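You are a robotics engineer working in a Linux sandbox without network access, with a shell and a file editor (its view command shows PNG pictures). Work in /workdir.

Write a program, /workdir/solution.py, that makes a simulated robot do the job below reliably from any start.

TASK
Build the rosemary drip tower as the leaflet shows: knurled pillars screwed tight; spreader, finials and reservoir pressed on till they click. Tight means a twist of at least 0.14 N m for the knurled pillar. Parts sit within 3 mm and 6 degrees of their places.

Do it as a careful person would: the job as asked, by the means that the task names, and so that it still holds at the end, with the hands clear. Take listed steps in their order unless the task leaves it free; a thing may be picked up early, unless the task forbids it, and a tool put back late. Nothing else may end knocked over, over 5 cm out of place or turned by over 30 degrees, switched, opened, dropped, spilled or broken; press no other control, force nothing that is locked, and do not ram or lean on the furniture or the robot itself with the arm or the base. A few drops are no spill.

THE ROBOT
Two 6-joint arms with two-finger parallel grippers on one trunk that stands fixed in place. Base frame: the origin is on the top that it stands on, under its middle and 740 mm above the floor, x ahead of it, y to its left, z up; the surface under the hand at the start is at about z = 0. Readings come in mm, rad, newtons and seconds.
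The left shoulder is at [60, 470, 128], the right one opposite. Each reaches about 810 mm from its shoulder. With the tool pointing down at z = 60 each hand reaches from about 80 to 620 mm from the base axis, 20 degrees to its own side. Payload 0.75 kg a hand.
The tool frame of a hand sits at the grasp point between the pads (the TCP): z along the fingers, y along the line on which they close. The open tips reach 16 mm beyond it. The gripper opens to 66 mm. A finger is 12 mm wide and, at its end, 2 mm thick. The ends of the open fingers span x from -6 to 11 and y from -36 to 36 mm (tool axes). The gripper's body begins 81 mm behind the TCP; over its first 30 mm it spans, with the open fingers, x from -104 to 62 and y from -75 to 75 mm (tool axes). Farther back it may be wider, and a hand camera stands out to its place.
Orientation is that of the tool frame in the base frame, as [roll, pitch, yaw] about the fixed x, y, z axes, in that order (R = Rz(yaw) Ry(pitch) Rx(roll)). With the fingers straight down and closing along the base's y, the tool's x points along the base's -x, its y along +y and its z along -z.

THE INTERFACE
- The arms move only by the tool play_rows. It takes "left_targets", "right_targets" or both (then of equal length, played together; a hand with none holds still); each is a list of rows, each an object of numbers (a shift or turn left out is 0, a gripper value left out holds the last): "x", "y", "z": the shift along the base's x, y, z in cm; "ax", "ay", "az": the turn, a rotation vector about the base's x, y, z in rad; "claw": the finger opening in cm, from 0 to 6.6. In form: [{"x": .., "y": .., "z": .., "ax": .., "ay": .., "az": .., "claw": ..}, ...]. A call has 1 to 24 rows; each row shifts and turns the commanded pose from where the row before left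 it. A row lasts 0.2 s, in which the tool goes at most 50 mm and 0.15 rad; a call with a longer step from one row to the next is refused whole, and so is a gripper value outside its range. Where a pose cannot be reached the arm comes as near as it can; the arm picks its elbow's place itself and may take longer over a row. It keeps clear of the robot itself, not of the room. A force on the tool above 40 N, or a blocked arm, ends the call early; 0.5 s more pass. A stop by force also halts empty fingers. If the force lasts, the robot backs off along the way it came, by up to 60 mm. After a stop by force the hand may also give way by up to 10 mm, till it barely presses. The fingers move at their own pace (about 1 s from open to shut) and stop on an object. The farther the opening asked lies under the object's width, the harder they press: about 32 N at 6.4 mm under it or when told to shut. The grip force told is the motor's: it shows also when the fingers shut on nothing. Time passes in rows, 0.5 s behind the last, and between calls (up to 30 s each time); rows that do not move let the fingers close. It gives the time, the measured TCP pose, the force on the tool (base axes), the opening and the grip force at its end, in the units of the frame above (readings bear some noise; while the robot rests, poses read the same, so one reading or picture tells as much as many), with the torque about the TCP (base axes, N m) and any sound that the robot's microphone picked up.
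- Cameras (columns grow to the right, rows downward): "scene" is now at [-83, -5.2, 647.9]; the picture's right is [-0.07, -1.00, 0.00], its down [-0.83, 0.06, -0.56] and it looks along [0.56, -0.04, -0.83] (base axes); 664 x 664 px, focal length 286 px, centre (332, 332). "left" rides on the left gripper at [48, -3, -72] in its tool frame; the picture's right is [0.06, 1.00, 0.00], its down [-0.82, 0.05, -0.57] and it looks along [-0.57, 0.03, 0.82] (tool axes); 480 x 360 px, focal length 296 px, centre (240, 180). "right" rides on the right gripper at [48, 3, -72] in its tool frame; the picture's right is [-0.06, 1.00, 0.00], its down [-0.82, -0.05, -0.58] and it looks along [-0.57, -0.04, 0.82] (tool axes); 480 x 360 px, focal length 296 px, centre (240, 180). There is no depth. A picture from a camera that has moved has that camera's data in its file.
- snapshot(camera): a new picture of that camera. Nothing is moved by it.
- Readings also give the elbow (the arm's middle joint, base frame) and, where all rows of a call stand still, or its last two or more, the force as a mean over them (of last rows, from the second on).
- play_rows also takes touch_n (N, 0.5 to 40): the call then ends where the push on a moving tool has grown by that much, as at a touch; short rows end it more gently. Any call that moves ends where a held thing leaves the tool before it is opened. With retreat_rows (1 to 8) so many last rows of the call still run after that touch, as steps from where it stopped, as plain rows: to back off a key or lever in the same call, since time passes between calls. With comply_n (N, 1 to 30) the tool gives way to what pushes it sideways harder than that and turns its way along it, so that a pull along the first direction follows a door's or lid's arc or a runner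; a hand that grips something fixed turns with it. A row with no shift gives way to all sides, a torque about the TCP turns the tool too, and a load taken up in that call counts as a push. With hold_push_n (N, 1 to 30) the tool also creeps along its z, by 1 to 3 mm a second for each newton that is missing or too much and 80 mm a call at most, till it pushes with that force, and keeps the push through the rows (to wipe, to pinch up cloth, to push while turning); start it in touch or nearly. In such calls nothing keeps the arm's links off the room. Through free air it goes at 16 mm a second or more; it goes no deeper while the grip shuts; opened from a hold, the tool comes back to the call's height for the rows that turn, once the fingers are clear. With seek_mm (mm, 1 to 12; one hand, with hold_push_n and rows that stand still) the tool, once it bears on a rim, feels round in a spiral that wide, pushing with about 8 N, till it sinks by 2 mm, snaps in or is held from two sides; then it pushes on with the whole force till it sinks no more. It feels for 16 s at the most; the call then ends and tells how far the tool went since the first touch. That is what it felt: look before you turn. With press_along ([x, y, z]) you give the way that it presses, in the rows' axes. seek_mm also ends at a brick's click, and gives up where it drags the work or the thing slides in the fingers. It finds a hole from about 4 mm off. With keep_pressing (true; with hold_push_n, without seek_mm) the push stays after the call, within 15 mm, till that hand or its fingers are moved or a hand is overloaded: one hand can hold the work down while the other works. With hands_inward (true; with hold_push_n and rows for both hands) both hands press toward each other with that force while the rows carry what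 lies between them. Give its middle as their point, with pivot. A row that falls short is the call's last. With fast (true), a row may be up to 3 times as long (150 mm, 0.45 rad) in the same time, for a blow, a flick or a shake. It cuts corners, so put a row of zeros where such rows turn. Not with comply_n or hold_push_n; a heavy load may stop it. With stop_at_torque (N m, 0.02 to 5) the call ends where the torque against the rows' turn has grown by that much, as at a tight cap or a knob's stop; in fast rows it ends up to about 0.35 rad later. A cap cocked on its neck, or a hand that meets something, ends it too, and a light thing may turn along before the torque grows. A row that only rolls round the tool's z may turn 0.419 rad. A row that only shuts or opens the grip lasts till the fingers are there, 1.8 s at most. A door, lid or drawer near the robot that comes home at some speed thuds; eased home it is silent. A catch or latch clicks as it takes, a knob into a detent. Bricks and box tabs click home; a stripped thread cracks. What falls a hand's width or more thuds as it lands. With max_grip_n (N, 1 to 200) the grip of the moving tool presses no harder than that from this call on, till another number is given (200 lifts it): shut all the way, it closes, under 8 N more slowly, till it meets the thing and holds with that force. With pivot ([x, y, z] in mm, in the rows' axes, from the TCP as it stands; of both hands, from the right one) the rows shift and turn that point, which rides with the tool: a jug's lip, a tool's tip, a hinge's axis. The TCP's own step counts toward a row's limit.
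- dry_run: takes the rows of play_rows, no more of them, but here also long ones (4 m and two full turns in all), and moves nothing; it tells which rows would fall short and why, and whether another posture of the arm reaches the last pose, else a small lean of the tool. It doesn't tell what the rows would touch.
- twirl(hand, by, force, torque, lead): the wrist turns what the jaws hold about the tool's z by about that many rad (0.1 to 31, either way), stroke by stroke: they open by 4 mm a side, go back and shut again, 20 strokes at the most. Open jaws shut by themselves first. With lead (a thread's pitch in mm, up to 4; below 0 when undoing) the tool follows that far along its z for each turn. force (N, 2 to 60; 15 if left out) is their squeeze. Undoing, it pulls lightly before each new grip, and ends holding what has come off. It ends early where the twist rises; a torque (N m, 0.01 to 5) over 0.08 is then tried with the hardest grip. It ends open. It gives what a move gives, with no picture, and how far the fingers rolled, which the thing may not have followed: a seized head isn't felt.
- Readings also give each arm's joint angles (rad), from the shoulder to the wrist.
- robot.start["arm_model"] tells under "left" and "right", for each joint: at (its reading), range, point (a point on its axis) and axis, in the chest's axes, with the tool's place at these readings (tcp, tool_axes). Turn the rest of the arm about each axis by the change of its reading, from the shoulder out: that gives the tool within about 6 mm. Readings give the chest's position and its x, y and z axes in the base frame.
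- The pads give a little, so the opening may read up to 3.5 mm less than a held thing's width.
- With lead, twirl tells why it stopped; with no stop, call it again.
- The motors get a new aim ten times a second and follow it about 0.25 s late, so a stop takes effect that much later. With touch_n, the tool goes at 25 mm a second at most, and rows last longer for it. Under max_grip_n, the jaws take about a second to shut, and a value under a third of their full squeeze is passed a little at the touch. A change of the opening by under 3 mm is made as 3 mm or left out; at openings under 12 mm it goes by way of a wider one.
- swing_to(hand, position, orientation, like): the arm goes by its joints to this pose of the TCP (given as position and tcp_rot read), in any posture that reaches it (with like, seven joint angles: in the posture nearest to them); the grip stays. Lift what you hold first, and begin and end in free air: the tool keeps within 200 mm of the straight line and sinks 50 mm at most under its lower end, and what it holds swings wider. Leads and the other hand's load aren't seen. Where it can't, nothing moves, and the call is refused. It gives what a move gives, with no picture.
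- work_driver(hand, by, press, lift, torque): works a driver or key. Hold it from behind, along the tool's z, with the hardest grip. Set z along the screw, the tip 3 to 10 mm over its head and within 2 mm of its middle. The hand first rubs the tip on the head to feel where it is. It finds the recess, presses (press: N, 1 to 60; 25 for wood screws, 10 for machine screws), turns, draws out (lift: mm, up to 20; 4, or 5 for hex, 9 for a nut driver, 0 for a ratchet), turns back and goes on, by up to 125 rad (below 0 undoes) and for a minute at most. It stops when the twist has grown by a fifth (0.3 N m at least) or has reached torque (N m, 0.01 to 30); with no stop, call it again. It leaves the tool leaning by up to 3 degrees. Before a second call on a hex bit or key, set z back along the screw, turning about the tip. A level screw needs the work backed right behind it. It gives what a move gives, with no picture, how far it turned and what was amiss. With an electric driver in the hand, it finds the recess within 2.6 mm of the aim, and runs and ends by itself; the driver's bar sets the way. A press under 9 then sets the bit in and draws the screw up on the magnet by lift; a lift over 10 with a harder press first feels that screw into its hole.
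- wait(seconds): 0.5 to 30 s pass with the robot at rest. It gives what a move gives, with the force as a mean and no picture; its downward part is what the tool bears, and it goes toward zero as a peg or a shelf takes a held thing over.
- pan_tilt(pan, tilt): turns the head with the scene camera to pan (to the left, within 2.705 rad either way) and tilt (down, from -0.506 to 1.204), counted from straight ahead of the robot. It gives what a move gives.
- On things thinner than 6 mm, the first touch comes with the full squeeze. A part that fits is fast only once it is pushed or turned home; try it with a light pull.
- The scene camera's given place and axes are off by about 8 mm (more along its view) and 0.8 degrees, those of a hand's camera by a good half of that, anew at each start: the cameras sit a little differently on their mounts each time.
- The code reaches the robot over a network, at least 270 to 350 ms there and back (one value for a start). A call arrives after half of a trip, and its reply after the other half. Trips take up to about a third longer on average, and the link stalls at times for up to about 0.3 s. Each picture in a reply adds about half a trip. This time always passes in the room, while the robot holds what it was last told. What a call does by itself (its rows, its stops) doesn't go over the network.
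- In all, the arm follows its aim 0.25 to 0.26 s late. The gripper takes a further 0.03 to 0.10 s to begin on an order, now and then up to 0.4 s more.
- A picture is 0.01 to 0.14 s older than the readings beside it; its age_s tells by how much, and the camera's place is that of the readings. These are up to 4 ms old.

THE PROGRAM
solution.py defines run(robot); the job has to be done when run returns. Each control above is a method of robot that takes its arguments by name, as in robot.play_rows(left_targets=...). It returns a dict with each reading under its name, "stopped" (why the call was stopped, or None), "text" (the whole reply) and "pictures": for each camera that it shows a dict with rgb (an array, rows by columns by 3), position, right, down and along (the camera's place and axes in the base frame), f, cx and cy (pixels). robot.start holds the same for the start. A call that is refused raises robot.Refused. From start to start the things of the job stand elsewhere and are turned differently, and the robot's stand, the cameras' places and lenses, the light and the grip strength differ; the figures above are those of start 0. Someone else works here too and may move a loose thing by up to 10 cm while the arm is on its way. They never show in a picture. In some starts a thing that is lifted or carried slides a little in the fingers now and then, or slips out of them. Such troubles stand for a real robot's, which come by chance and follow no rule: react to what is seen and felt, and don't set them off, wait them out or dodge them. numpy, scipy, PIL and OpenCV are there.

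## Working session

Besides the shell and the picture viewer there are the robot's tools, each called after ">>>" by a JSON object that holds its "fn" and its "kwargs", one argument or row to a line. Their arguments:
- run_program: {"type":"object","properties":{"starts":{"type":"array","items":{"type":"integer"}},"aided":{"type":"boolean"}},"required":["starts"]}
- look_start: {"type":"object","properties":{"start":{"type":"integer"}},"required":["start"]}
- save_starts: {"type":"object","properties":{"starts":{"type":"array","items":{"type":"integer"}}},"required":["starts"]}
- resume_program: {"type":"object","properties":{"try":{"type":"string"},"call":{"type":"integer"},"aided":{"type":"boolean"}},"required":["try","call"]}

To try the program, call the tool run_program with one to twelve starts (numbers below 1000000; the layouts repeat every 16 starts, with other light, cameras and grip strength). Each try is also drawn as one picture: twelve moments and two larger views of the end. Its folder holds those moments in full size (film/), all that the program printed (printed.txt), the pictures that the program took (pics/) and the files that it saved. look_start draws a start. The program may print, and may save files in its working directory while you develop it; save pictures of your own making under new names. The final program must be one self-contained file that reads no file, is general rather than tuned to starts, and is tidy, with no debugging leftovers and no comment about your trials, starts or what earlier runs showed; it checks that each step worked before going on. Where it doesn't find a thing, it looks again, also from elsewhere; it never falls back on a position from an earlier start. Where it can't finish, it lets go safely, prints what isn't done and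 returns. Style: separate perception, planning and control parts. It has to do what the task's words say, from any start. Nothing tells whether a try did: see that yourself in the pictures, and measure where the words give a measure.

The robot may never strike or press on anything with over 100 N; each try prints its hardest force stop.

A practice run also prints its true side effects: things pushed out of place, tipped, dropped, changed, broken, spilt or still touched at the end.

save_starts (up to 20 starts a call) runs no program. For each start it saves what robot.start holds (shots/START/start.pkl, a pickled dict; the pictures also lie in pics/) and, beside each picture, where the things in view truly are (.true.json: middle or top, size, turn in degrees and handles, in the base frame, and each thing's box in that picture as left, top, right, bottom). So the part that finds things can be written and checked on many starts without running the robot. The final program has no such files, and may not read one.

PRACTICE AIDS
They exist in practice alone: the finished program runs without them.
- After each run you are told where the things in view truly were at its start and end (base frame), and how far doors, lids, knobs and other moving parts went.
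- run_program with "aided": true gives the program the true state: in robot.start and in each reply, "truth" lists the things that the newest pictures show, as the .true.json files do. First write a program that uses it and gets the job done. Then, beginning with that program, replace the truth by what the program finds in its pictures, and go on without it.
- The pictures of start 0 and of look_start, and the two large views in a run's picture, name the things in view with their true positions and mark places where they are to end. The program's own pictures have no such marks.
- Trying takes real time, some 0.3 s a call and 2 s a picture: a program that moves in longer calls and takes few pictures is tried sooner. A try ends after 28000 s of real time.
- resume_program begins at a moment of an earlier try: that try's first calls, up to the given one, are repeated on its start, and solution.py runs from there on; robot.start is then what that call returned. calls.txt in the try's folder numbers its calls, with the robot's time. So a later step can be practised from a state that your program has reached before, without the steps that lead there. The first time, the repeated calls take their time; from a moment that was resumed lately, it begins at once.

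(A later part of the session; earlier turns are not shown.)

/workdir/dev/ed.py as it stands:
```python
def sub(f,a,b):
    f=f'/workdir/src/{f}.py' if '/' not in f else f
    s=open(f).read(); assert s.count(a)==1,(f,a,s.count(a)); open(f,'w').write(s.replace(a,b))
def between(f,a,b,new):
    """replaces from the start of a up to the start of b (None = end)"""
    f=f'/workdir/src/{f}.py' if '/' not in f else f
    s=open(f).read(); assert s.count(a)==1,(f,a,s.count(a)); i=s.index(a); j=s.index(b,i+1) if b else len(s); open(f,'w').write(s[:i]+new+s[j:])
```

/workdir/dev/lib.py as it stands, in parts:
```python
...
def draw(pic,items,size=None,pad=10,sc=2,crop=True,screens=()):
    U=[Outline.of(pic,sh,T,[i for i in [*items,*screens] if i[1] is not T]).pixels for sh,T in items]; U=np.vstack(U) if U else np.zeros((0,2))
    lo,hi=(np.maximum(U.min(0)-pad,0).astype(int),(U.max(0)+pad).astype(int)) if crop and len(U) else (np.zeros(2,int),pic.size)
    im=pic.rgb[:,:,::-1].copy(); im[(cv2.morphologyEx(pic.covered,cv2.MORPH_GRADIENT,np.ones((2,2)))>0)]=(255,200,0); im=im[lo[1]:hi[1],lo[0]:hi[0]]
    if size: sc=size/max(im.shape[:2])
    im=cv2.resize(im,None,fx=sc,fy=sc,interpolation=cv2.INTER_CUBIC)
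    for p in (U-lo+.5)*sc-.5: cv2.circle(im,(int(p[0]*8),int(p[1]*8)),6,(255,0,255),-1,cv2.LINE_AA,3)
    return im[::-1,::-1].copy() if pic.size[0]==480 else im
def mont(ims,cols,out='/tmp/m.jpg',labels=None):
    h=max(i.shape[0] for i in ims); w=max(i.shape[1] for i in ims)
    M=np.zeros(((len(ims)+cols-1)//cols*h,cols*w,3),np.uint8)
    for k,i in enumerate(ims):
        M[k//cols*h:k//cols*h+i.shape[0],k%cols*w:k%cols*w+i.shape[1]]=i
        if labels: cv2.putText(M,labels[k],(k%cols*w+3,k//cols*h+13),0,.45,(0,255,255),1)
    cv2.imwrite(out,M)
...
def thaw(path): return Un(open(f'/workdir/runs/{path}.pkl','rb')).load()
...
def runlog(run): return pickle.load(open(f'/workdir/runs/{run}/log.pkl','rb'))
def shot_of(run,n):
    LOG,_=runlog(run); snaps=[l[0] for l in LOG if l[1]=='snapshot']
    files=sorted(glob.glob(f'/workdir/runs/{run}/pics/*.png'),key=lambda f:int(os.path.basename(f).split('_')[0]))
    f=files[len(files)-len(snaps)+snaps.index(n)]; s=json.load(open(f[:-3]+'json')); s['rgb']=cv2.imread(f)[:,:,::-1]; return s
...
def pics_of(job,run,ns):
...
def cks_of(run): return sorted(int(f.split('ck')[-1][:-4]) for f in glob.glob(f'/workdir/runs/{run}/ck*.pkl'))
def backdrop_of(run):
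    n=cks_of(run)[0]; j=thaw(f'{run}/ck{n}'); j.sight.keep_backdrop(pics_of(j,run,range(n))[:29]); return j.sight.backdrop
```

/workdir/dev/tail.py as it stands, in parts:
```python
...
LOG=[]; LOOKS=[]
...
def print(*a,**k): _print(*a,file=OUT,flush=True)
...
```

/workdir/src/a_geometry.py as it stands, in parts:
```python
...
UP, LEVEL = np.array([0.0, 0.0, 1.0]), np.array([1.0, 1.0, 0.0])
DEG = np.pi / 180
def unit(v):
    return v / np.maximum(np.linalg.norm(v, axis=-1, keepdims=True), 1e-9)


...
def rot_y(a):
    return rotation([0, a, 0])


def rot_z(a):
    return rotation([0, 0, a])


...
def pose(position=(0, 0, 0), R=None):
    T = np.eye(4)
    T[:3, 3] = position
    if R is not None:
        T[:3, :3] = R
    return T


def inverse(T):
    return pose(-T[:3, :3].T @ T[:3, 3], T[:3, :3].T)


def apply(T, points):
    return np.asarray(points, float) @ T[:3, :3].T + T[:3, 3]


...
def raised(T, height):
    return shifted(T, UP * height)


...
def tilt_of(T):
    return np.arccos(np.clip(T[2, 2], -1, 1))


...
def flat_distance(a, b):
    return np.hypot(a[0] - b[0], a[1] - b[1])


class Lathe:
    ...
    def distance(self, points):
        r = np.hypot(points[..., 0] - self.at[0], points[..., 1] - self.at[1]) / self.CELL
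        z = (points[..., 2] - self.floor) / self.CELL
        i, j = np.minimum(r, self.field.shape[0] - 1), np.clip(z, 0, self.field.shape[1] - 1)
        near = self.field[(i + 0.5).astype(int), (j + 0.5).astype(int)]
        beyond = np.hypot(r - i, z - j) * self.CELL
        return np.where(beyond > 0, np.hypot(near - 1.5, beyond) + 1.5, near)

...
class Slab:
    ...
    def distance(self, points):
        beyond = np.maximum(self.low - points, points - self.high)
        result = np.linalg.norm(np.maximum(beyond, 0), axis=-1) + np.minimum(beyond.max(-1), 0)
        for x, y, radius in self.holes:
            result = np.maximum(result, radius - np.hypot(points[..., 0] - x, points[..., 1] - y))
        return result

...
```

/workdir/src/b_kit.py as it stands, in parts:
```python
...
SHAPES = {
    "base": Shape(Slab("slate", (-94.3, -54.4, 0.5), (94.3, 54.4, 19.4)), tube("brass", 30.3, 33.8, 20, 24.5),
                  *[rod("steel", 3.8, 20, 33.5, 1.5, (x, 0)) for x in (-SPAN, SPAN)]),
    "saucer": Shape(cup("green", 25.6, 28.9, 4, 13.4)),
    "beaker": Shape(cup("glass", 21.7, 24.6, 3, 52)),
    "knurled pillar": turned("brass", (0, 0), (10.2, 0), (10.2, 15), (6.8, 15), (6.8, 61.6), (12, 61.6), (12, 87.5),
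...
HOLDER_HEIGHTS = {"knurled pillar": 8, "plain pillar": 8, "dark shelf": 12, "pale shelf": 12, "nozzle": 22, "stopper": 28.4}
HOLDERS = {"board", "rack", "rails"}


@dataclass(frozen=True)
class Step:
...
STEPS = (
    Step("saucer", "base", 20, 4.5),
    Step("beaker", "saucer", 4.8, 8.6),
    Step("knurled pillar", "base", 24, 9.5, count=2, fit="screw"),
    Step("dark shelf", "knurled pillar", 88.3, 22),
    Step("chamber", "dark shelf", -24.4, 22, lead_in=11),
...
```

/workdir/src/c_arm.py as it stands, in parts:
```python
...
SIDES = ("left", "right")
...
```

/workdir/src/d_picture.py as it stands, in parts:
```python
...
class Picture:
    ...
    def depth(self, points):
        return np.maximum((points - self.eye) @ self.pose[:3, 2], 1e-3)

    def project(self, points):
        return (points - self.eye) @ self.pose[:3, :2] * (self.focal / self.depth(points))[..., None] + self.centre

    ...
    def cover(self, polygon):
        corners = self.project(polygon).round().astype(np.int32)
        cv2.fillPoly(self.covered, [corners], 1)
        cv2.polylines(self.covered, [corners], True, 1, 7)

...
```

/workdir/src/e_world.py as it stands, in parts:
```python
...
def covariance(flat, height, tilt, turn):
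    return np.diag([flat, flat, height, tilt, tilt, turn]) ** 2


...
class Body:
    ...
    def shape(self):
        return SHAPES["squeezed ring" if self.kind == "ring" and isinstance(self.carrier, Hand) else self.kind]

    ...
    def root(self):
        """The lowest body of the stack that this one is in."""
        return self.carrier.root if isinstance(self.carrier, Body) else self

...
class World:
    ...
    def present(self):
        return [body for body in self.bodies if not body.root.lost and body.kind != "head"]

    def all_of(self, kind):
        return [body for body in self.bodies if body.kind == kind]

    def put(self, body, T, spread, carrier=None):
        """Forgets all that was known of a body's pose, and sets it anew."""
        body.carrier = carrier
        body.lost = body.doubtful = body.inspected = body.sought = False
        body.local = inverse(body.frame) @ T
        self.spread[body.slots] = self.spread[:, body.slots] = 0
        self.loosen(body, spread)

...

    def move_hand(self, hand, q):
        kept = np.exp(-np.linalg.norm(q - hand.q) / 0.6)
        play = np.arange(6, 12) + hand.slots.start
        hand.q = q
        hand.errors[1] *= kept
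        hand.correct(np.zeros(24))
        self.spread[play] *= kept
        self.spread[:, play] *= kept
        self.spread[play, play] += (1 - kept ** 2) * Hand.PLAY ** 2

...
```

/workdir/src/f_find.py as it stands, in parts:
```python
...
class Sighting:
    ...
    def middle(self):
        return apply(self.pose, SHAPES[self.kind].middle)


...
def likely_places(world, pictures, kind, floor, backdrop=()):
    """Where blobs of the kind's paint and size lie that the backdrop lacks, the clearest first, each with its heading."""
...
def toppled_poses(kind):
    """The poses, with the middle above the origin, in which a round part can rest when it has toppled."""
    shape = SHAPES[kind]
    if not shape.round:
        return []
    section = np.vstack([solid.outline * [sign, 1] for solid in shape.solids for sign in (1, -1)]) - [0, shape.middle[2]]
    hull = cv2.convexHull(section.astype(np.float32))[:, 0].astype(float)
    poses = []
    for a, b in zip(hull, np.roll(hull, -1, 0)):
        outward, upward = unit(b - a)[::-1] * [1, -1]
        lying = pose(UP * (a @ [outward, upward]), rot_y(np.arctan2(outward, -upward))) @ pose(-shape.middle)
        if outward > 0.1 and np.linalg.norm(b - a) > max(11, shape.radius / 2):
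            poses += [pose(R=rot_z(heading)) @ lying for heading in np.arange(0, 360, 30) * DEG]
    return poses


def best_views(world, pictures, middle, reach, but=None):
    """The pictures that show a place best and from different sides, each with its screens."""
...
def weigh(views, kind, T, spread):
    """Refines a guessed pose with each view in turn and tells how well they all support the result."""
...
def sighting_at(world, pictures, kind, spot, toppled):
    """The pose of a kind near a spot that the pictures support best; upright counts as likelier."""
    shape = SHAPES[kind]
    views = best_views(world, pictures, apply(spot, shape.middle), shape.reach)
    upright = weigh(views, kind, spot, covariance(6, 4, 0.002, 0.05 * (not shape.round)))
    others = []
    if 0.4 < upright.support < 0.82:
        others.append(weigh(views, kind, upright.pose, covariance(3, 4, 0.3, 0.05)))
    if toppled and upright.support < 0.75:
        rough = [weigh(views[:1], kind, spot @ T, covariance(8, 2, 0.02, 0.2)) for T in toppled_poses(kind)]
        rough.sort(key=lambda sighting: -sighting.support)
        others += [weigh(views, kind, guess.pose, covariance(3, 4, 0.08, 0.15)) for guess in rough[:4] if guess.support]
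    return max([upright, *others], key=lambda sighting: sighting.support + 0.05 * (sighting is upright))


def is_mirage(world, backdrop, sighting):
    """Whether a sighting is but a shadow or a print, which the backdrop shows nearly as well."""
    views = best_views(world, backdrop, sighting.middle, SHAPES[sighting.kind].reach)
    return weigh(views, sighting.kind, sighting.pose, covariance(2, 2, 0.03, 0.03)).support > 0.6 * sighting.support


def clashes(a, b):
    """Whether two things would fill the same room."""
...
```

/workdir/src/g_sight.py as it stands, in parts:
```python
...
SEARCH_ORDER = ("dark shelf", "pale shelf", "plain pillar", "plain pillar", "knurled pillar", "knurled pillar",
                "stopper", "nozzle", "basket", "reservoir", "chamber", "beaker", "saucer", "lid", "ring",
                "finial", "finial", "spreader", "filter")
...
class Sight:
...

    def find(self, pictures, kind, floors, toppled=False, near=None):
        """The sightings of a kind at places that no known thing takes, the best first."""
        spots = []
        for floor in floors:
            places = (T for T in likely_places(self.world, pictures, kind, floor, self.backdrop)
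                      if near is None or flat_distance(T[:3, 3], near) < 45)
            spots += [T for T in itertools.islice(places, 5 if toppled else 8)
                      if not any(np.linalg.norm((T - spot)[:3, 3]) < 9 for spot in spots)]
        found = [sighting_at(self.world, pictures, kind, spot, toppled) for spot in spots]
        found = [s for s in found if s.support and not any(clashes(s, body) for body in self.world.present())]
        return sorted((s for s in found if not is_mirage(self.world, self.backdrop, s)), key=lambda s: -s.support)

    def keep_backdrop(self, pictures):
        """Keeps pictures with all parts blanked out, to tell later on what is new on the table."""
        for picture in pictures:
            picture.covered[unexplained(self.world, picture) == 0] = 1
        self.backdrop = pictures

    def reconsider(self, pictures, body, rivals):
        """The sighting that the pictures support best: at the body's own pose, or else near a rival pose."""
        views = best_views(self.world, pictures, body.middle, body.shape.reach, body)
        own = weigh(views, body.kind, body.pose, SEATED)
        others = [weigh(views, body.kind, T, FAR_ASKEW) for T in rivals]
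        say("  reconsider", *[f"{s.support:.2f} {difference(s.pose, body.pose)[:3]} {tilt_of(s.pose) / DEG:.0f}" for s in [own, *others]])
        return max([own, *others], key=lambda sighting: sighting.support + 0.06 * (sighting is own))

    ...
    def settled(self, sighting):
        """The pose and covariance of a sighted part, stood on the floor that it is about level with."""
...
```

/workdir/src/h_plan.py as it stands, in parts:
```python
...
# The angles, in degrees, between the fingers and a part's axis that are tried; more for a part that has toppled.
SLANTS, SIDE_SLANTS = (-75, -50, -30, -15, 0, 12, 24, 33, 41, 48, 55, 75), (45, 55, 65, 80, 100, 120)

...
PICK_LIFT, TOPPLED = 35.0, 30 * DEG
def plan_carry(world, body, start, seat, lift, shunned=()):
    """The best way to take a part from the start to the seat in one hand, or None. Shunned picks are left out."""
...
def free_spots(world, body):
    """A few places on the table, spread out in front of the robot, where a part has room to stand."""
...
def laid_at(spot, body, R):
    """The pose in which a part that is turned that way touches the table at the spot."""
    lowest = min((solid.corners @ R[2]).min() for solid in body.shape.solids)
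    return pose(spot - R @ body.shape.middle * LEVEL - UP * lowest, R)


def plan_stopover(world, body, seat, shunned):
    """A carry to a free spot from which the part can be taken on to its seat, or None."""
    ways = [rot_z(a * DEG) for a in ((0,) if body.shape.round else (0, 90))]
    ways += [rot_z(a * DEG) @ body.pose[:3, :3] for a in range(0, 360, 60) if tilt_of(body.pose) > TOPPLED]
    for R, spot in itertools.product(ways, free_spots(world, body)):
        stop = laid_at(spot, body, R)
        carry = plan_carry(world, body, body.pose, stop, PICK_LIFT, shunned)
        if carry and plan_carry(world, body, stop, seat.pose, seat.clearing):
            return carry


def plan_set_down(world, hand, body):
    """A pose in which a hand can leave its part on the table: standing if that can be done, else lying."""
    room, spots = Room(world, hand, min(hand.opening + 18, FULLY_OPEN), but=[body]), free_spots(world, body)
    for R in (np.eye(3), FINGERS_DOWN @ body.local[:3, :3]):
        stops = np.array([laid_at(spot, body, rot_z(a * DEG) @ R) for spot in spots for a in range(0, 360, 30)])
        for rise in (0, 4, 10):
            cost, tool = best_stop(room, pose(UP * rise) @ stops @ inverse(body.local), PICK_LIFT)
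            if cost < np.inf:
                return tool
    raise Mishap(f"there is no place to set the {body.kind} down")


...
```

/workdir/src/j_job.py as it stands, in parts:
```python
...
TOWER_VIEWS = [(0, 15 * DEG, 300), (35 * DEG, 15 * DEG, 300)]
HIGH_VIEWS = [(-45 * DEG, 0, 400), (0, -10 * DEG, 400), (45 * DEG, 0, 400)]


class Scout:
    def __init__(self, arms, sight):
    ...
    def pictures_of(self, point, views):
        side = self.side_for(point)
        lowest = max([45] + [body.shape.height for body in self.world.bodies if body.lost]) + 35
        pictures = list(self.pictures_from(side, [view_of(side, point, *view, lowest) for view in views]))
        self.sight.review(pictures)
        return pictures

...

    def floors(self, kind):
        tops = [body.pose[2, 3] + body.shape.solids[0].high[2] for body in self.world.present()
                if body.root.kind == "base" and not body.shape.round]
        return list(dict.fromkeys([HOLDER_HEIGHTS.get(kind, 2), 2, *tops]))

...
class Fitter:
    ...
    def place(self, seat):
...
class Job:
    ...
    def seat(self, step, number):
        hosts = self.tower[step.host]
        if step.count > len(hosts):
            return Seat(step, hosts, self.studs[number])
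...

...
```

```bash
cd /workdir; sed -n '/^== stopper/,$p' runs/031_start46/out.txt | grep -v "lower\|   press\|aside" | cut -c1-150; echo; grep -n "Trying\|left out\|nowhere\|limit at\|blocked" runs/031_start46/out.txt | cut -c1-110 | uniq -f1; echo '#### 50'; sed -n '/^== lid/,$p' runs/031_start50/out.txt | grep -v "aside" | cut -c1-170 | head -70
```

```text
== stopper 0 call 1884 cpu 202
    look 1886 0.64/0.51 err [0. 0. 0.] tilt 0/0 z 0.0 pal81 dar80 pla66 knu59 cha70 pla61
stopper right 12 cost 13.1 True
    look 1889 0.82/0.54 err [-0.  -1.6  0.1] tilt 0/0 z 28.0 
    look 1891 0.80/0.56 err [-0.1 -1.6  0.3] tilt 0/0 z 28.0 
  width 16.2 17.8 [ 0.8  0.8 -0.3] 30.0
    look 1898 0.73/0.65 err [ 1.4 -1.3 -0.3] tilt 1/0 z 61.0 
Trying DROP ('stopper', 0)
   ! 1900 [('heard', 'thud')]
Trying again: left.
   inspect stopper [ 409.2 -203.4   42.3] [ 409.1 -204.    42.7] 0 0.60 [ 412.8 -205.7   39.2] 0 0.58
stopper right 12 cost 12.9 True
    look 1921 0.63/0.86 err [  0.8  -0.7 -11.8] tilt 0/180 z 40.0 
    look 1923 0.59/0.86 err [  0.9  -0.7 -11.8] tilt 0/180 z 40.0 
  width 16.2 17.8 [ 1.5  1.4 -0.1] 30.1
    look 1930 0.70/0.62 err [  1.7   0.1 -10.3] tilt 11/180 z 73.0 
  place cost 9.8 [1.3 0.2 1.  0.  1.9 0.7]
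    look 1932 0.63/0.62 err [-1.  -1.7 -9.3] tilt 1/168 z 322.0 pal62 dar76 res65 lid81
    look 1935 0.62/0.62 err [-0.7 -1.8 -9.3] tilt 0/168 z 301.0 pal57 dar71 res74 lid73
    tap [0. 0.] [ 0.3 -0.4  1.6]
    look 1964 0.80/1.00 err [  0.6  -0.8 -10.2] tilt 0/180 z 287.0 pal58 dar74 res73 lid86
  seated [0.3 1.6 1.8] 0.1
  press with right 8
    look 1966 0.75/0.93 err [  0.5  -0.5 -10.1] tilt 0/180 z 287.0 pal55 res48 lid85
Trying again: something is in the hand's way.
  press with right 8
    look 1983 0.73/1.00 err [  0.5  -1.4 -10.1] tilt 0/180 z 287.0 pal57 res61 lid82
  lean 3 0.58 [2.3 2.5] [-0.4  0.4 -0.5] [180]
  lean 3 0.58 [2.6 3.1] [-0.5  0.3 -0.5] [180]
Trying again: the stopper does not sit flat.
  press with right 8
    look 2022 0.70/0.94 err [  0.7   0.3 -10.3] tilt 0/180 z 287.0 pal57 res46 lid82
Trying again: something is in the hand's way.
  press with right 8
    look 2033 0.75/0.93 err [  1.2   0.3 -10.3] tilt 0/180 z 287.0 pal62 res47 lid83
   ! 2055 [('stopped', 'stopped in row 2 (right hand): the force on the tool passed its limit at 40 N (the readings are from after the stop); the comm
  lean 3 0.58 [ 0.4 -0.1] [-0.1  1.2 -0.4] [180]
  lean 3 0.58 [ 0.4 -0.4] [-0.   1.4 -0.5] [180]
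The tower is built.
END base[0 0] sauc[-1  1] beak[-2  0] shel[-1  1] shel[0 1] cham[-1  1] bask[0 1] nozz[0 2] ring[0 2] lid[0 2] stop[0 3]/180
The tower is built.

1:A view is left out: there is no room for the camera.
43:Trying DROP ('knurled pillar', 0)
45:Trying again: left.
134:Trying DROP ('filter', 0)
136:Trying again: left.
144:Trying again: the filter had to be moved first.
222:Trying BASE SHIFT ('plain pillar', 1) [-52.1 -56.1   0. ]
224:A view is left out: there is no room for the camera.
232:Trying DROP ('plain pillar', 1)
234:Trying again: left.
236:A view is left out: there is no room for the camera.
294:Trying again: the finial is not where it should be.
304:The finial is nowhere to be seen.
305:Trying again: no finial can be found.
313:The finial is nowhere to be seen.
314:Trying again: no finial can be found.
323:The finial is nowhere to be seen.
324:Trying again: no finial can be found.
355:Trying DROP ('nozzle', 0)
356:Trying again: left.
439:Trying DROP ('stopper', 0)
441:Trying again: left.
460:Trying again: something is in the hand's way.
476:Trying again: the stopper does not sit flat.
479:Trying again: something is in the hand's way.
489:   ! 2055 [('stopped', 'stopped in row 2 (right hand): the force on the tool passed its limit at 40 N (the
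#### 50
== lid 0 call 1310 cpu 87
    look 1312 0.60/0.55 err [0. 0. 0.] tilt 0/0 z 0.0 pal64 dar80 pla71 knu58 pla78 cha73 knu38
lid right 12 cost 8.7 True
    look 1315 0.60/0.97 err [-0.1 -0.9 -0.6] tilt 0/0 z 0.0 
    look 1317 0.61/1.00 err [-0.2 -0.9 -0.6] tilt 0/0 z 0.0 
  width 54.0 56 [ 0.  -1.  -0.7] 33.1
    look 1324 0.67/0.87 err [-0.4 -1.2 -0.3] tilt 1/0 z 33.0 
  place cost 4.6 [ 1.2  0.   1.3  0.1  1.5 -0.1]
    look 1327 0.69/0.87 err [-0.1  0.2 -0.1] tilt 0/1 z 306.0 res61
    look 1330 0.71/0.87 err [ 0.5 -0.4 -0. ] tilt 0/1 z 285.0 res62
      lower -0.3,-0.4,5.5/-0 -0.3,0.1,3.6/-0 -0.1,-0.3,3.0/0 -0.2,-0.3,2.1/1 0.2,-0.0,0.8/1 0.0,-0.2,0.2/1 -0.1,-0.3,-0.2/2
    tap [0. 0.] [-0.1 -0.3 -0.2]
    look 1350 0.78/1.00 err [ 0.2  0.5 -0.8] tilt 0/0 z 272.0 res67
  seated [-0.1 -0.2 -0.1] 0.1
== stopper 0 call 1350 cpu 88
    look 1352 0.61/0.54 err [0. 0. 0.] tilt 0/0 z 0.0 pal71 dar83 pla68 knu59 pla72 cha74 knu27
stopper right 12 cost 13.1 True
    look 1355 0.82/0.54 err [-0.9 -0.5  0.1] tilt 0/0 z 28.0 
    look 1357 0.78/0.55 err [-0.9 -0.5  0.2] tilt 0/0 z 28.0 
  width 16.6 17.8 [0.6 0.9 0.1] 32.9
    look 1364 0.71/0.64 err [-0.4 -0.4  1. ] tilt 1/0 z 61.0 
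Trying DROP ('stopper', 0)
Trying again: left.
   inspect stopper [ 443.7 -678.7   10. ] [ 444.1 -678.9    3.1] 0 0.53 [ 443.9 -678.7    4. ] 0 0.53
stopper right 12 cost 11.8 True
    look 1387 0.48/1.00 err [ -0.2  -0.6 -10.1] tilt 0/180 z 0.0 
    look 1389 0.44/1.00 err [ -0.2  -0.7 -10.1] tilt 0/180 z 0.0 
  width 16.3 17.8 [-0.2 -0.2 -1.3] 33.2
    look 1396 0.61/0.59 err [  0.6  -0.7 -10.2] tilt 10/180 z 33.0 
  place cost 8.5 [1.2 0.2 1.1 0.1 1.8 0.2]
    look 1399 0.55/0.64 err [ -0.3  -0.7 -10. ] tilt 2/170 z 318.0 pal50 bas74 res33 lid79
    look 1402 0.55/0.63 err [ -0.8  -0.2 -10.5] tilt 0/170 z 301.0 pal55 res51 lid70 bas61
      lower 0.4,1.1,8.7/-1 -0.2,1.3,6.4/-1 -0.7,1.2,3.8/-2 -0.7,1.4,2.0/-2 -0.7,1.4,2.0/-1 -1.3,0.7,1.8/-0 -0.2,1.5,1.7/1 -0.8,0.9,1.8/2 -0.8,0.7,1.7/2 -0.7,1.1,1.7/3 -1.
    tap [0. 0.] [-0.9  0.   1.3]
    look 1430 0.75/0.98 err [-1.4 -1.  -9.3] tilt 4/173 z 286.0 pal54 bas71 res62 lid84
  seated [-2.4  0.1  2.9] 4.2
  press with right 8
    look 1432 0.55/1.00 err [-1.4 -1.1 -9.3] tilt 0/173 z 286.0 pal57 res26 lid91
      lower 0.7,-0.1,16.1/1 0.8,0.8,15.7/1 1.0,0.2,15.5/2 1.1,0.1,15.4/3 1.7,0.3,15.0/4 1.1,0.0,14.9/4 1.5,1.4,5.4/0 2.0,0.7,2.0/-1 1.1,0.4,2.1/0 0.9,0.3,1.8/1 0.8,-0.1,1
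   press 6 [-0.4 -0.1 -5.5] [-4.7, -8.4, 6.6] 6.9
   press 9 [  2.2   1.6 -14.1] [0.4, 1.6, 11.3] 6.9
  lean 3 0.38 [2.1 4.4] [-7.2  0.3  1.2] [83]
  lean 3 0.44 [ 5.3 15.9] [-10.   -3.7   2.9] [83]
Trying again: the stopper does not sit flat.
  press with right 8
    look 1466 0.22/1.00 err [14.9  1.2 -3.1] tilt 0/83 z 282.0 pal27 res16 lid39
      lower -0.0,0.3,14.1/0 0.4,0.4,11.6/-0 0.2,0.6,9.5/-0 -0.1,0.4,6.9/-1 -0.2,0.4,6.9/0 -0.2,0.8,6.6/1 0.2,-0.1,6.8/2 0.1,0.4,6.6/2
   press 6 [-1.3 -0.7 -0.7] [-4.0, -8.8, 1.9] 6.9
   press 9 [-1.3 -0.1 -0.8] [-2.9, -6.3, 7.0] 6.9
   press 12 [-1.5  0.2 -0.9] [-1.8, -2.7, 14.1] 6.9
   press 15 [-1.5  0.2 -1. ] [-1.9, -3.9, 15.9] 6.9
   press 18 [-1.6  0.1 -1.2] [-1.4, -2.3, 20.2] 6.9
   press 21 [-1.5 -0.3 -1.3] [-5.6, -7.2, 18.0] 6.9
   press 24 [-1.2 -0.3 -1.4] [-8.2, -13.6, 16.5] 6.9
   press 27 [-0.5 -0.4 -1.5] [-8.4, -14.7, 19.5] 6.9
   press 30 [-0.8 -0.2 -1.6] [-8.9, -15.3, 21.4] 6.9
   press 33 [-0.9 -0.  -1.8] [-6.7, -9.5, 30.6] 6.9
  lean 3 0.39 [3.1 1.2] [-7.5  2.6 -0.2] [84]
  lean 3 0.47 [ 8.3 15.3] [-11.   -2.8   2.1] [84]
Trying again: the stopper does not sit flat.
  press with right 8
    look 1506 0.14/0.95 err [14.6  1.1 -3.8] tilt 0/84 z 282.0 pal42 res14 lid7
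      lower 1.5,0.3,11.3/-0 1.5,0.5,9.9/0 1.1,0.7,8.5/0 0.8,0.2,7.1/0 0.5,-0.2,6.8/1 0.6,-0.1,6.7/2 0.6,0.4,6.6/3 0.6,-0.1,6.3/3 0.7,0.4,6.2/4 0.3,0.1,6.2/4 0.3,-0.0,6.2/
   press 6 [-1.  -0.4  0.1] [-4.4, -9.2, 1.3] 6.1
   press 9 [-1.1 -0.2  0.1] [-1.2, 0.1, 14.8] 6.1
   press 12 [-0.3 -0.2 -0.1] [1.5, 6.0, 23.3] 6.1
   press 15 [-0.5 -0.3 -0.2] [-2.3, -2.0, 17.0] 6.1
   press 18 [-0.6 -0.5 -0.3] [-4.2, -6.6, 16.4] 6.1
   press 21 [-0.8 -0.6 -0.4] [-4.8, -6.6, 19.5] 6.1
   press 24 [-0.9 -0.6 -0.5] [-7.9, -13.9, 15.9] 6.1
```

View /workdir/runs/031_start46/film.png

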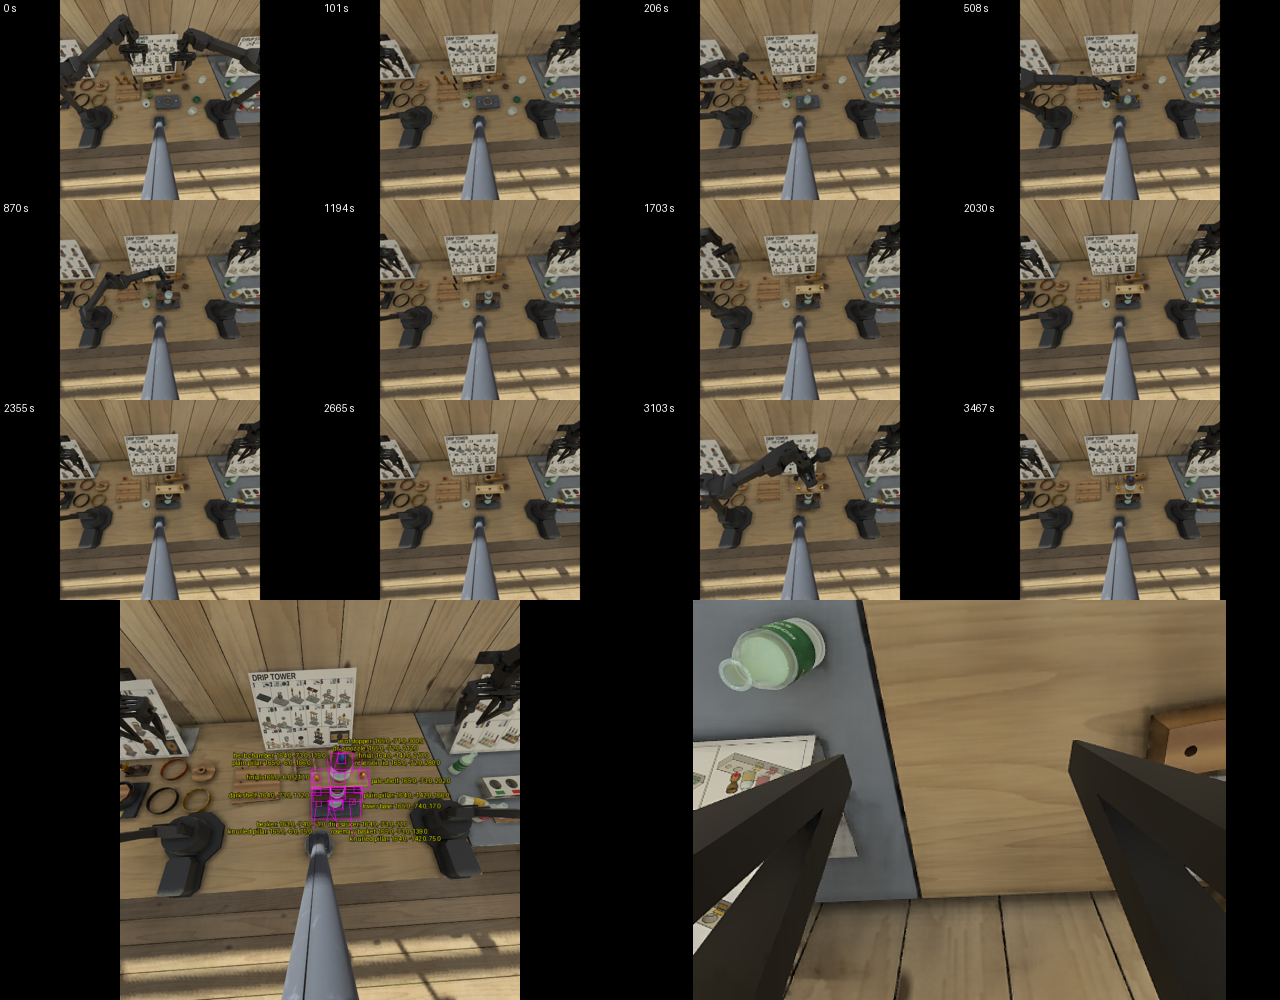

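```bash
cd /workdir; sed -n 288,330p runs/031_start46/out.txt | cut -c1-120; python3 - <<'E'
exec(open('/workdir/dev/lib.py').read())
run='031_start46'; LOG=runlog(run)[0]
print([(n,np.round(o[s+'_position']).tolist()) for n,name,kw,o in LOG for s in SIDES if s+'_position' in o and abs(o[s+'_position'][1])>540 and o[s+'_position'][2]<150][:14])
last=None
for n,name,kw,o in LOG:
    f=[(t['centre'],t['tilt']) for t in o.get('truth') or [] if t['name']=='finial']
    if f and f!=last and 1000<n<1600 and len(f)==2: print(n,f); last=f
E
```

```text
   ! 978 [('heard', 'snap')]
   press 9 [ 0.2  0.1 -2. ] [-1.7, -7.6, 8.7] 5.5
== finial 1 call 981 cpu 105
    look 983 0.62/0.52 err [0. 0. 0.] tilt 0/0 z 0.0 pal79 dar78 pla64 knu57 cha75 pla63 lid63
finial left 15 cost 13.6 True
    look 987 0.00/1.00  
Trying again: the finial is not where it should be.
   inspect finial [ 70.8 337.7  10.9]
   inspect finial [150.  314.7   9.8]
   inspect finial [ 92.2 472.5 231.4]
   inspect finial [101.8 258.3 124.8]
   inspect finial [ 212.5 -652.1   12.4]
   inspect finial [ 204.3 -635.2   28.6]
   inspect finial [149.7 316.9   9.5]
   inspect finial [  59.5 -445.1  217.2]
   inspect finial [104.7 258.3 121.4]
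The finial is nowhere to be seen.
Trying again: no finial can be found.
   inspect finial [ 91.6 472.7 230.8]
   inspect finial [ 261.1 -126.9  218.6]
   inspect finial [  57.8 -447.5  217.4]
   inspect finial [105.5 255.  124.7]
   inspect finial [149.8 316.8   9.2]
   inspect finial [  59.6 -444.4  217.5]
   inspect finial [101.6 258.2 124.9]
The finial is nowhere to be seen.
Trying again: no finial can be found.
   inspect finial [150.1 314.7   9.5]
   inspect finial [ 91.8 472.9 231.2]
   inspect finial [  57.8 -449.1  215.4]
   inspect finial [101.5 258.1 125.2]
   inspect finial [ 64.8 213.6 214.6]
   inspect finial [149.8 315.9  10.5]
   inspect finial [  60.4 -447.1  215.6]
   inspect finial [104.5 257.9 122. ]
The finial is nowhere to be seen.
Trying again: no finial can be found.
   inspect finial [ 91.9 471.7 231. ]
   inspect finial [  57.5 -448.5  216.1]
   inspect finial [101.7 258.2 124.8]
   inspect finial [ 64.6 213.5 214.7]
   inspect finial [149.7 316.1  10.5] [149.7 315.8  11.4] 0 0.75
finial left 12 cost 12.4 True
[(1072, [230.0, -595.0, 82.0]), (1074, [193.0, -626.0, 88.0]), (1076, [158.0, -658.0, 81.0]), (1078, [220.0, -577.0, 88.0]), (1080, [183.0, -609.0, 103.0]), (1082, [149.0, -642.0, 89.0])]
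```

```bash
cd /workdir; cat > /tmp/q.py <<'E'
exec(open('/workdir/dev/lib.py').read())
say=print
run='031_start46'; B=backdrop_of(run); job=thaw(f'{run}/ck981'); W=job.world
LOG=runlog(run)[0]; sn=[l[0] for l in LOG if l[1]=='snapshot' and l[0]>987]; print(sn[:10])
body=[b for b in W.all_of('finial') if not b.carrier][0]; body.lost=True
P=pics_of(job,run,sn[6:9]); job.sight.backdrop=[]
F=job.sight.find(P,'finial',[2],True,np.array([150,315,10.])); print([(s.middle,s.support) for s in F])
print([T[:3,3] for T in likely_places(W,P,'finial',2,B)][:5])
s=F[0]; V=best_views(W,B,s.middle,SHAPES['finial'].reach); m=weigh(V,'finial',s.pose,covariance(2,2,.03,.03)); print(m.middle,m.support)
mont([draw(p,[(SHAPES['finial'],m.pose)],size=300,pad=30) for p,_ in V],3)
E
python3 /tmp/q.py
```

```text
[994, 996, 998, 1000, 1002, 1004, 1006, 1008, 1010, 1013]
[(array([149.92, 315.16,   9.87]), np.float64(0.7733483053786955))]
[array([148., 316.,   2.])]
[142.9  315.79  10.05] 0.9281884433118721
```

View /tmp/m.jpg

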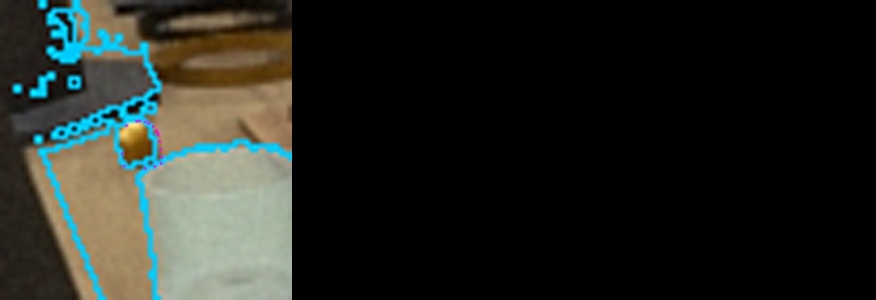

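```bash
cd /workdir; cat > /tmp/e.py <<'E'
from ed import *
between('g_sight','    def find(self, pictures','    def reconsider','''    def find(self, pictures, kind, floors, toppled=False, near=None):
        """The sightings of a kind at places that no known thing takes, the best first."""
        spots, backdrop = [], self.backdrop if near is None else []
        for floor in floors:
            places = (T for T in likely_places(self.world, pictures, kind, floor, backdrop)
                      if near is None or flat_distance(T[:3, 3], near) < 45
                      if floor < 5 or abs(self.world.floors(kind, T[:3, 3]) - floor).min() < 3)
            spots += [T for T in itertools.islice(places, 5 if toppled else 8)
                      if not any(np.linalg.norm((T - spot)[:3, 3]) < 9 for spot in spots)]
        found = [sighting_at(self.world, pictures, kind, spot, toppled) for spot in spots]
        found = [s for s in found if s.support and not any(clashes(s, body) for body in self.world.present())]
        return sorted((s for s in found if not is_mirage(self.world, backdrop, s)), key=lambda s: -s.support)

    def keep_backdrop(self, pictures):
        """Keeps pictures with all parts blanked out, to tell later on what is new on the table."""
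        for picture, body in itertools.product(pictures, self.world.present()):
            corners = apply(body.pose, np.vstack([solid.corners for solid in body.shape.solids]))
            corners += 3 * unit(corners - body.middle)
            if body.kind in (*SEARCH_ORDER, "base") and picture.depth(corners).min() > 20:
                picture.cover(corners[cv2.convexHull(np.float32(picture.project(corners)), returnPoints=False)[:, 0]])
        self.backdrop = pictures

''')
sub('j_job','''if body.root.kind == "base" and not body.shape.round]''','''if body.root.kind in ("base", "rack") and not body.shape.round]''')
sub('j_job','''        lowest = max([45] + [body.shape.height for body in self.world.bodies if body.lost]) + 35
''','''        unknown = [body.shape.height for body in self.world.bodies if body.lost]
        lowest = max([45 if abs(point[1]) < OWN_PLACE else STRANGE_HEIGHT, *unknown]) + 35
''')
sub('j_job','''HIGH_VIEWS = [(-45 * DEG, 0, 400), (0, -10 * DEG, 400), (45 * DEG, 0, 400)]
''','''HIGH_VIEWS = [(-45 * DEG, 0, 400), (0, -10 * DEG, 400), (45 * DEG, 0, 400)]
# Farther out to either side than this stand other people's things, which may be that high.
OWN_PLACE, STRANGE_HEIGHT = 540, 140
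''')
sub('f_find','''        if outward > 0.1 and np.linalg.norm(b - a) > max(11, shape.radius / 2):
            poses += [pose(R=rot_z(heading)) @ lying for heading in np.arange(0, 360, 30) * DEG]
''','''        if outward > 0.1 and np.linalg.norm(b - a) > max(11, shape.radius / 2):
            poses += [pose(R=rot_z(heading)) @ lying for heading in np.arange(0, 360, 30) * DEG]
''')
sub('f_find','''    return max([upright, *others], key''','''        if kind in TOP_HEAVY:
            others.append(weigh(views, kind, spot @ pose(UP * shape.height, rot_y(np.pi)), covariance(6, 4, 0.002, 0)))
    return max([upright, *others], key''')
sub('b_kit','''HOLDERS = {"board", "rack", "rails"}
''','''HOLDERS = {"board", "rack", "rails"}
# Parts that are apt to land on their heads.
TOP_HEAVY = {"stopper"}
''')
sub('h_plan','(45, 55, 65, 80, 100, 120)','(45, 55, 65, 80, 100, 120, 135, 148)')
between('h_plan','def plan_stopover','def plan_set_down','''def plan_stopover(world, body, seat, shunned):
    """A carry to a free spot from which the part can be taken on to its seat, or None."""
    ways = [rot_z(a * DEG) for a in ((0,) if body.shape.round else (0, 90))]
    lying = body.pose[:3, :3] if tilt_of(body.pose) < np.pi - TOPPLED else rot_y(np.pi / 2)
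    ways += [rot_z(a * DEG) @ lying for a in range(0, 360, 60) if tilt_of(body.pose) > TOPPLED]
    for R, spot in itertools.product(ways, free_spots(world, body)):
        stop = laid_at(spot, body, R)
        carry = plan_carry(world, body, body.pose, stop, PICK_LIFT, shunned)
        if carry and plan_carry(world, body, stop, seat.pose, seat.clearing):
            return carry


''')
E
cd dev; PYTHONPATH=. python3 /tmp/e.py; cd ..
cat > /tmp/q.py <<'E'
exec(open('/workdir/dev/lib.py').read())
say=print
def show(F): print('  ',[f'{s.middle.round()} {tilt_of(s.pose)/DEG:.0f} {s.support:.2f}' for s in F[:4]])
for run,ck,n0,kind in [('031_start46',981,987,'finial'),('031_start46',1884,1900,'stopper'),('031_start50',1350,1365,'stopper'),('030_start51',838,860,'plain pillar')]:
    B=backdrop_of(run); job=thaw(f'{run}/ck{ck}'); W=job.world; job.sight.backdrop=B
    LOG=runlog(run)[0]; sn=[l[0] for l in LOG if l[1]=='snapshot' and l[0]>n0]; k=3*(kind=='finial'); print(run,kind)
    body=min([b for b in W.all_of(kind) if not b.carrier],key=lambda b:b.middle[0]); body.lost=True
    F=job.sight.find(pics_of(job,run,sn[k:k+3]),kind,job.scout.floors(kind),True); show(F)
    if kind=='plain pillar': continue
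    F=job.sight.find(pics_of(job,run,sn[k+3:k+6]),kind,job.scout.floors(kind),True,F[0].middle); show(F)
    if kind=='stopper':
        W.put(body,*job.sight.settled(F[0])); seat=job.seat(STEPS[-1],0); t=time.time()
        c=plan_carry(W,body,body.pose,seat.pose,seat.clearing); print(c and (c.cost,tilt_of(c.pick)/DEG,tilt_of(c.place)/DEG))
        c=plan_stopover(W,body,seat,[]); print(c and (c.cost,tilt_of(c.pick)/DEG,tilt_of(c.place)/DEG,c.place[:3,3]),time.time()-t)
# upright stopper in its rack must stay upright
for run in ['031_start47','031_start51']:
    n=cks_of(run)[0]; job=thaw(f'{run}/ck{n}'); job.sight.backdrop=[]; b=job.world.all_of('stopper')[0]; b.lost=True; P=pics_of(job,run,range(n))
    for PP in (P[:29],P[29:]): show(job.sight.find(PP,'stopper',job.scout.floors('stopper'),True,b.middle))
E
python3 /tmp/q.py
```

```text
031_start46 finial
   ['[150. 314.  10.] 0 0.85', '[223. 459.  11.] 91 0.25']
   ['[150. 315.  10.] 0 0.77']
031_start46 stopper
   ['[ 409. -203.   42.] 0 0.63', '[ 409. -204.   43.] 0 0.62']
   ['[ 409. -204.   43.] 0 0.60', '[ 409. -204.   43.] 0 0.60']
(np.float64(13.157412272453936), np.float64(167.99999999999997), np.float64(168.00000000000003))
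(np.float64(6.583609523827585), np.float64(179.99999914622634), np.float64(180.0), array([282.33, -57.67,  30.5 ])) 1.3013927936553955
031_start50 stopper
   ['[ 444. -679.   10.] 85 0.74', '[ 415. -615.   38.] 92 0.35']
   ['[ 444. -679.   12.] 180 0.63', '[ 444. -679.   13.] 180 0.63', '[ 444. -678.   13.] 180 0.63']
None
None 13.144895076751709
030_start51 plain pillar
   ['[371. -54.  22.] 100 0.21', '[243.   9.  37.] 105 0.21']
   ['[ 453. -340.   39.] 0 0.85', '[ 455. -340.   39.] 14 0.84']
   ['[ 453. -340.   40.] 1 0.81', '[ 452. -340.   40.] 0 0.81']
   ['[ 349. -363.   41.] 0 0.83']
   []
```

```bash
cd /workdir
cat > /tmp/q2.py <<'E'
exec(open('/workdir/dev/lib.py').read())
say=print
def show(F): print('  ',[f'{s.middle.round()} {tilt_of(s.pose)/DEG:.0f} {s.support:.2f}' for s in F[:6]])
run,ck,kind='030_start51',838,'plain pillar'
B=backdrop_of(run); job=thaw(f'{run}/ck{ck}'); W=job.world
min([b for b in W.all_of(kind)],key=lambda b:b.middle[0]).lost=True
P=pics_of(job,run,[866,868,870]); S=list(likely_places(W,P,kind,2,B))[:8]; print([T[:2,3] for T in S])
F=[sighting_at(W,P,kind,T,True) for T in S]; show(F); print([is_mirage(W,B,s) for s in F])
run,ck,kind='031_start46',1884,'stopper'
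job=thaw(f'{run}/ck{ck}'); W=job.world; W.all_of(kind)[0].lost=True
sn=[l[0] for l in runlog(run)[0] if l[1]=='snapshot' and l[0]>1900]; P=pics_of(job,run,sn[3:6])
spot=pose((409,-204,40)); V=best_views(W,P,spot[:3,3]+12*UP,15)
F=[weigh(V,kind,T,covariance(6,4,.002,0)) for T in (spot@pose(UP*24.9,rot_y(np.pi)),raised(spot,-11))]; show(F)
mont([draw(p,[(SHAPES[kind],s.pose)],size=250,pad=14) for s in F for p,_ in V],6)
E
python3 /tmp/q2.py
```

```text
[array([396., -48.]), array([224.,  68.]), array([252.,  68.]), array([400.,  20.]), array([ 352., -184.]), array([424.,  20.]), array([256.,  48.]), array([320.,  16.])]
   ['[399. -64.  12.] 90 0.11', '[223.  71.  19.] 88 0.38', '[237.  71.  20.] 101 0.37', '[400.  20.  52.] 0 0.00', '[ 352. -184.   52.] 0 0.00', '[424.  20.  52.] 0 0.00']
[np.False_, np.True_, np.True_, False, np.False_, False, np.False_, np.False_]
   ['[ 409. -204.   52.] 180 0.62', '[ 409. -204.   43.] 0 0.60']
```

View /tmp/m.jpg

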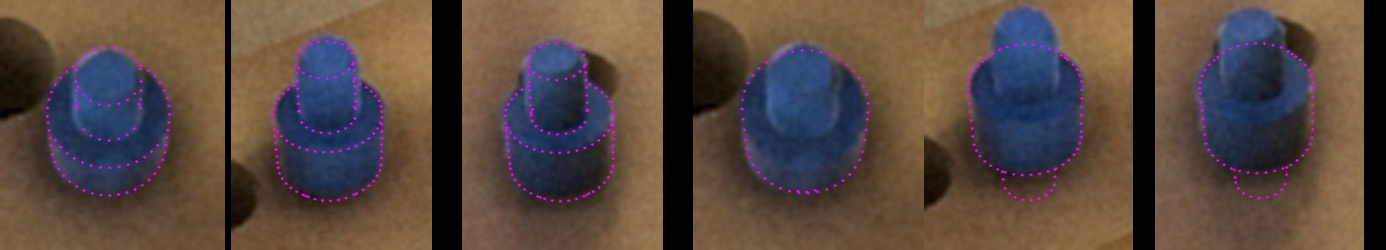

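```bash
cd /workdir; cat > /tmp/e.py <<'E'
from ed import *
sub('f_find','''    return max([upright, *others], key=lambda sighting: sighting.support + 0.05 * (sighting is upright))
''','''
    def merit(sighting):
        sunken = sighting.pose[2, 3] < world.surfaces(kind, sighting.middle).min() - 5
        return sighting.support + 0.05 * (sighting is upright) - 0.2 * sunken

    return max([upright, *others], key=merit)
''')
sub('f_find','upright counts as likelier."""','upright counts as likelier, sunken as unlikely."""')
between('e_world','    def floors(self','    def move_hand','''    def surfaces(self, kind, point):
        """The heights of the flat tops at that point on which a loose part could lie."""
        slabs = [(body.shape.solids[0], body.pose) for body in self.present()
                 if body.kind in ("board", "rack", "base", "dark shelf", "pale shelf") and body.kind != kind]
        tops = [T[2, 3] + slab.high[2] for slab, T in slabs
                if slab.distance(apply(inverse(T), point) * LEVEL + UP * 4) < 0]
        return np.array(tops or [0.0])

    def floors(self, kind, point):
        """The heights at which a loose part may stand at that point, in a holder or not."""
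        return np.r_[HOLDER_HEIGHTS.get(kind, np.inf), self.surfaces(kind, point)]

''')
sub('g_sight','itertools.islice(places, 5 if toppled else 8)','itertools.islice(places, 12 if toppled else 8)')
E
cd dev; PYTHONPATH=. python3 /tmp/e.py; cd ..; time python3 /tmp/q.py; python3 - <<'E'
exec(open('/workdir/dev/lib.py').read())
run='030_start51'; job=thaw(f'{run}/ck838')
for p in pics_of(job,run,[866,868,870]):
    u=p.project(np.array([[320,25+d,15.] for d in range(0,30,3)])); c=np.float32([p.rgb[int(y),int(x)] for x,y in u])/255
    print((cv2.cvtColor(c[None],cv2.COLOR_RGB2HSV)[0]*[1,100,100]).round()[:,1:].T)
E
```

```text
031_start46 finial
   ['[150. 314.  10.] 0 0.85', '[223. 459.  11.] 91 0.25']
   ['[150. 315.  10.] 0 0.77']
031_start46 stopper
   ['[ 409. -203.   51.] 180 0.67', '[ 409. -204.   52.] 180 0.65']
   ['[ 409. -204.   52.] 180 0.62', '[ 409. -204.   51.] 180 0.62']
None
None 16.730960607528687
031_start50 stopper
   ['[ 444. -679.   10.] 85 0.74', '[ 415. -615.   38.] 92 0.35']
   ['[ 444. -679.   12.] 180 0.63', '[ 444. -679.   13.] 180 0.63', '[ 444. -678.   13.] 180 0.63']
None
None 13.131964683532715
030_start51 plain pillar
   ['[320.  28.   8.] 90 0.63', '[320.  28.   9.] 89 0.63', '[371. -54.  22.] 100 0.21', '[243.   9.  37.] 105 0.21']
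   ['[ 453. -340.   39.] 0 0.85', '[ 455. -340.   39.] 14 0.84']
   ['[ 453. -340.   40.] 1 0.81', '[ 452. -340.   40.] 0 0.81']
   ['[ 349. -363.   41.] 0 0.83']
   []
[[ 5.  4.  7.  3.  3.  2.  0.  2.  2.  2.]
 [22. 22. 24. 23. 23. 21. 20. 20. 20. 21.]]
[[ 0.  3.  0.  2.  2.  4.  4.  6.  6. 13.]
 [22. 24. 24. 24. 22. 19. 19. 19. 19. 18.]]
[[10. 11.  8.  8.  9.  9.  9.  5.  3.  5.]
 [25. 26. 25. 26. 26. 27. 26. 24. 23. 23.]]
real	1m1.165s
user	0m59.545s
sys	0m0.391s
```

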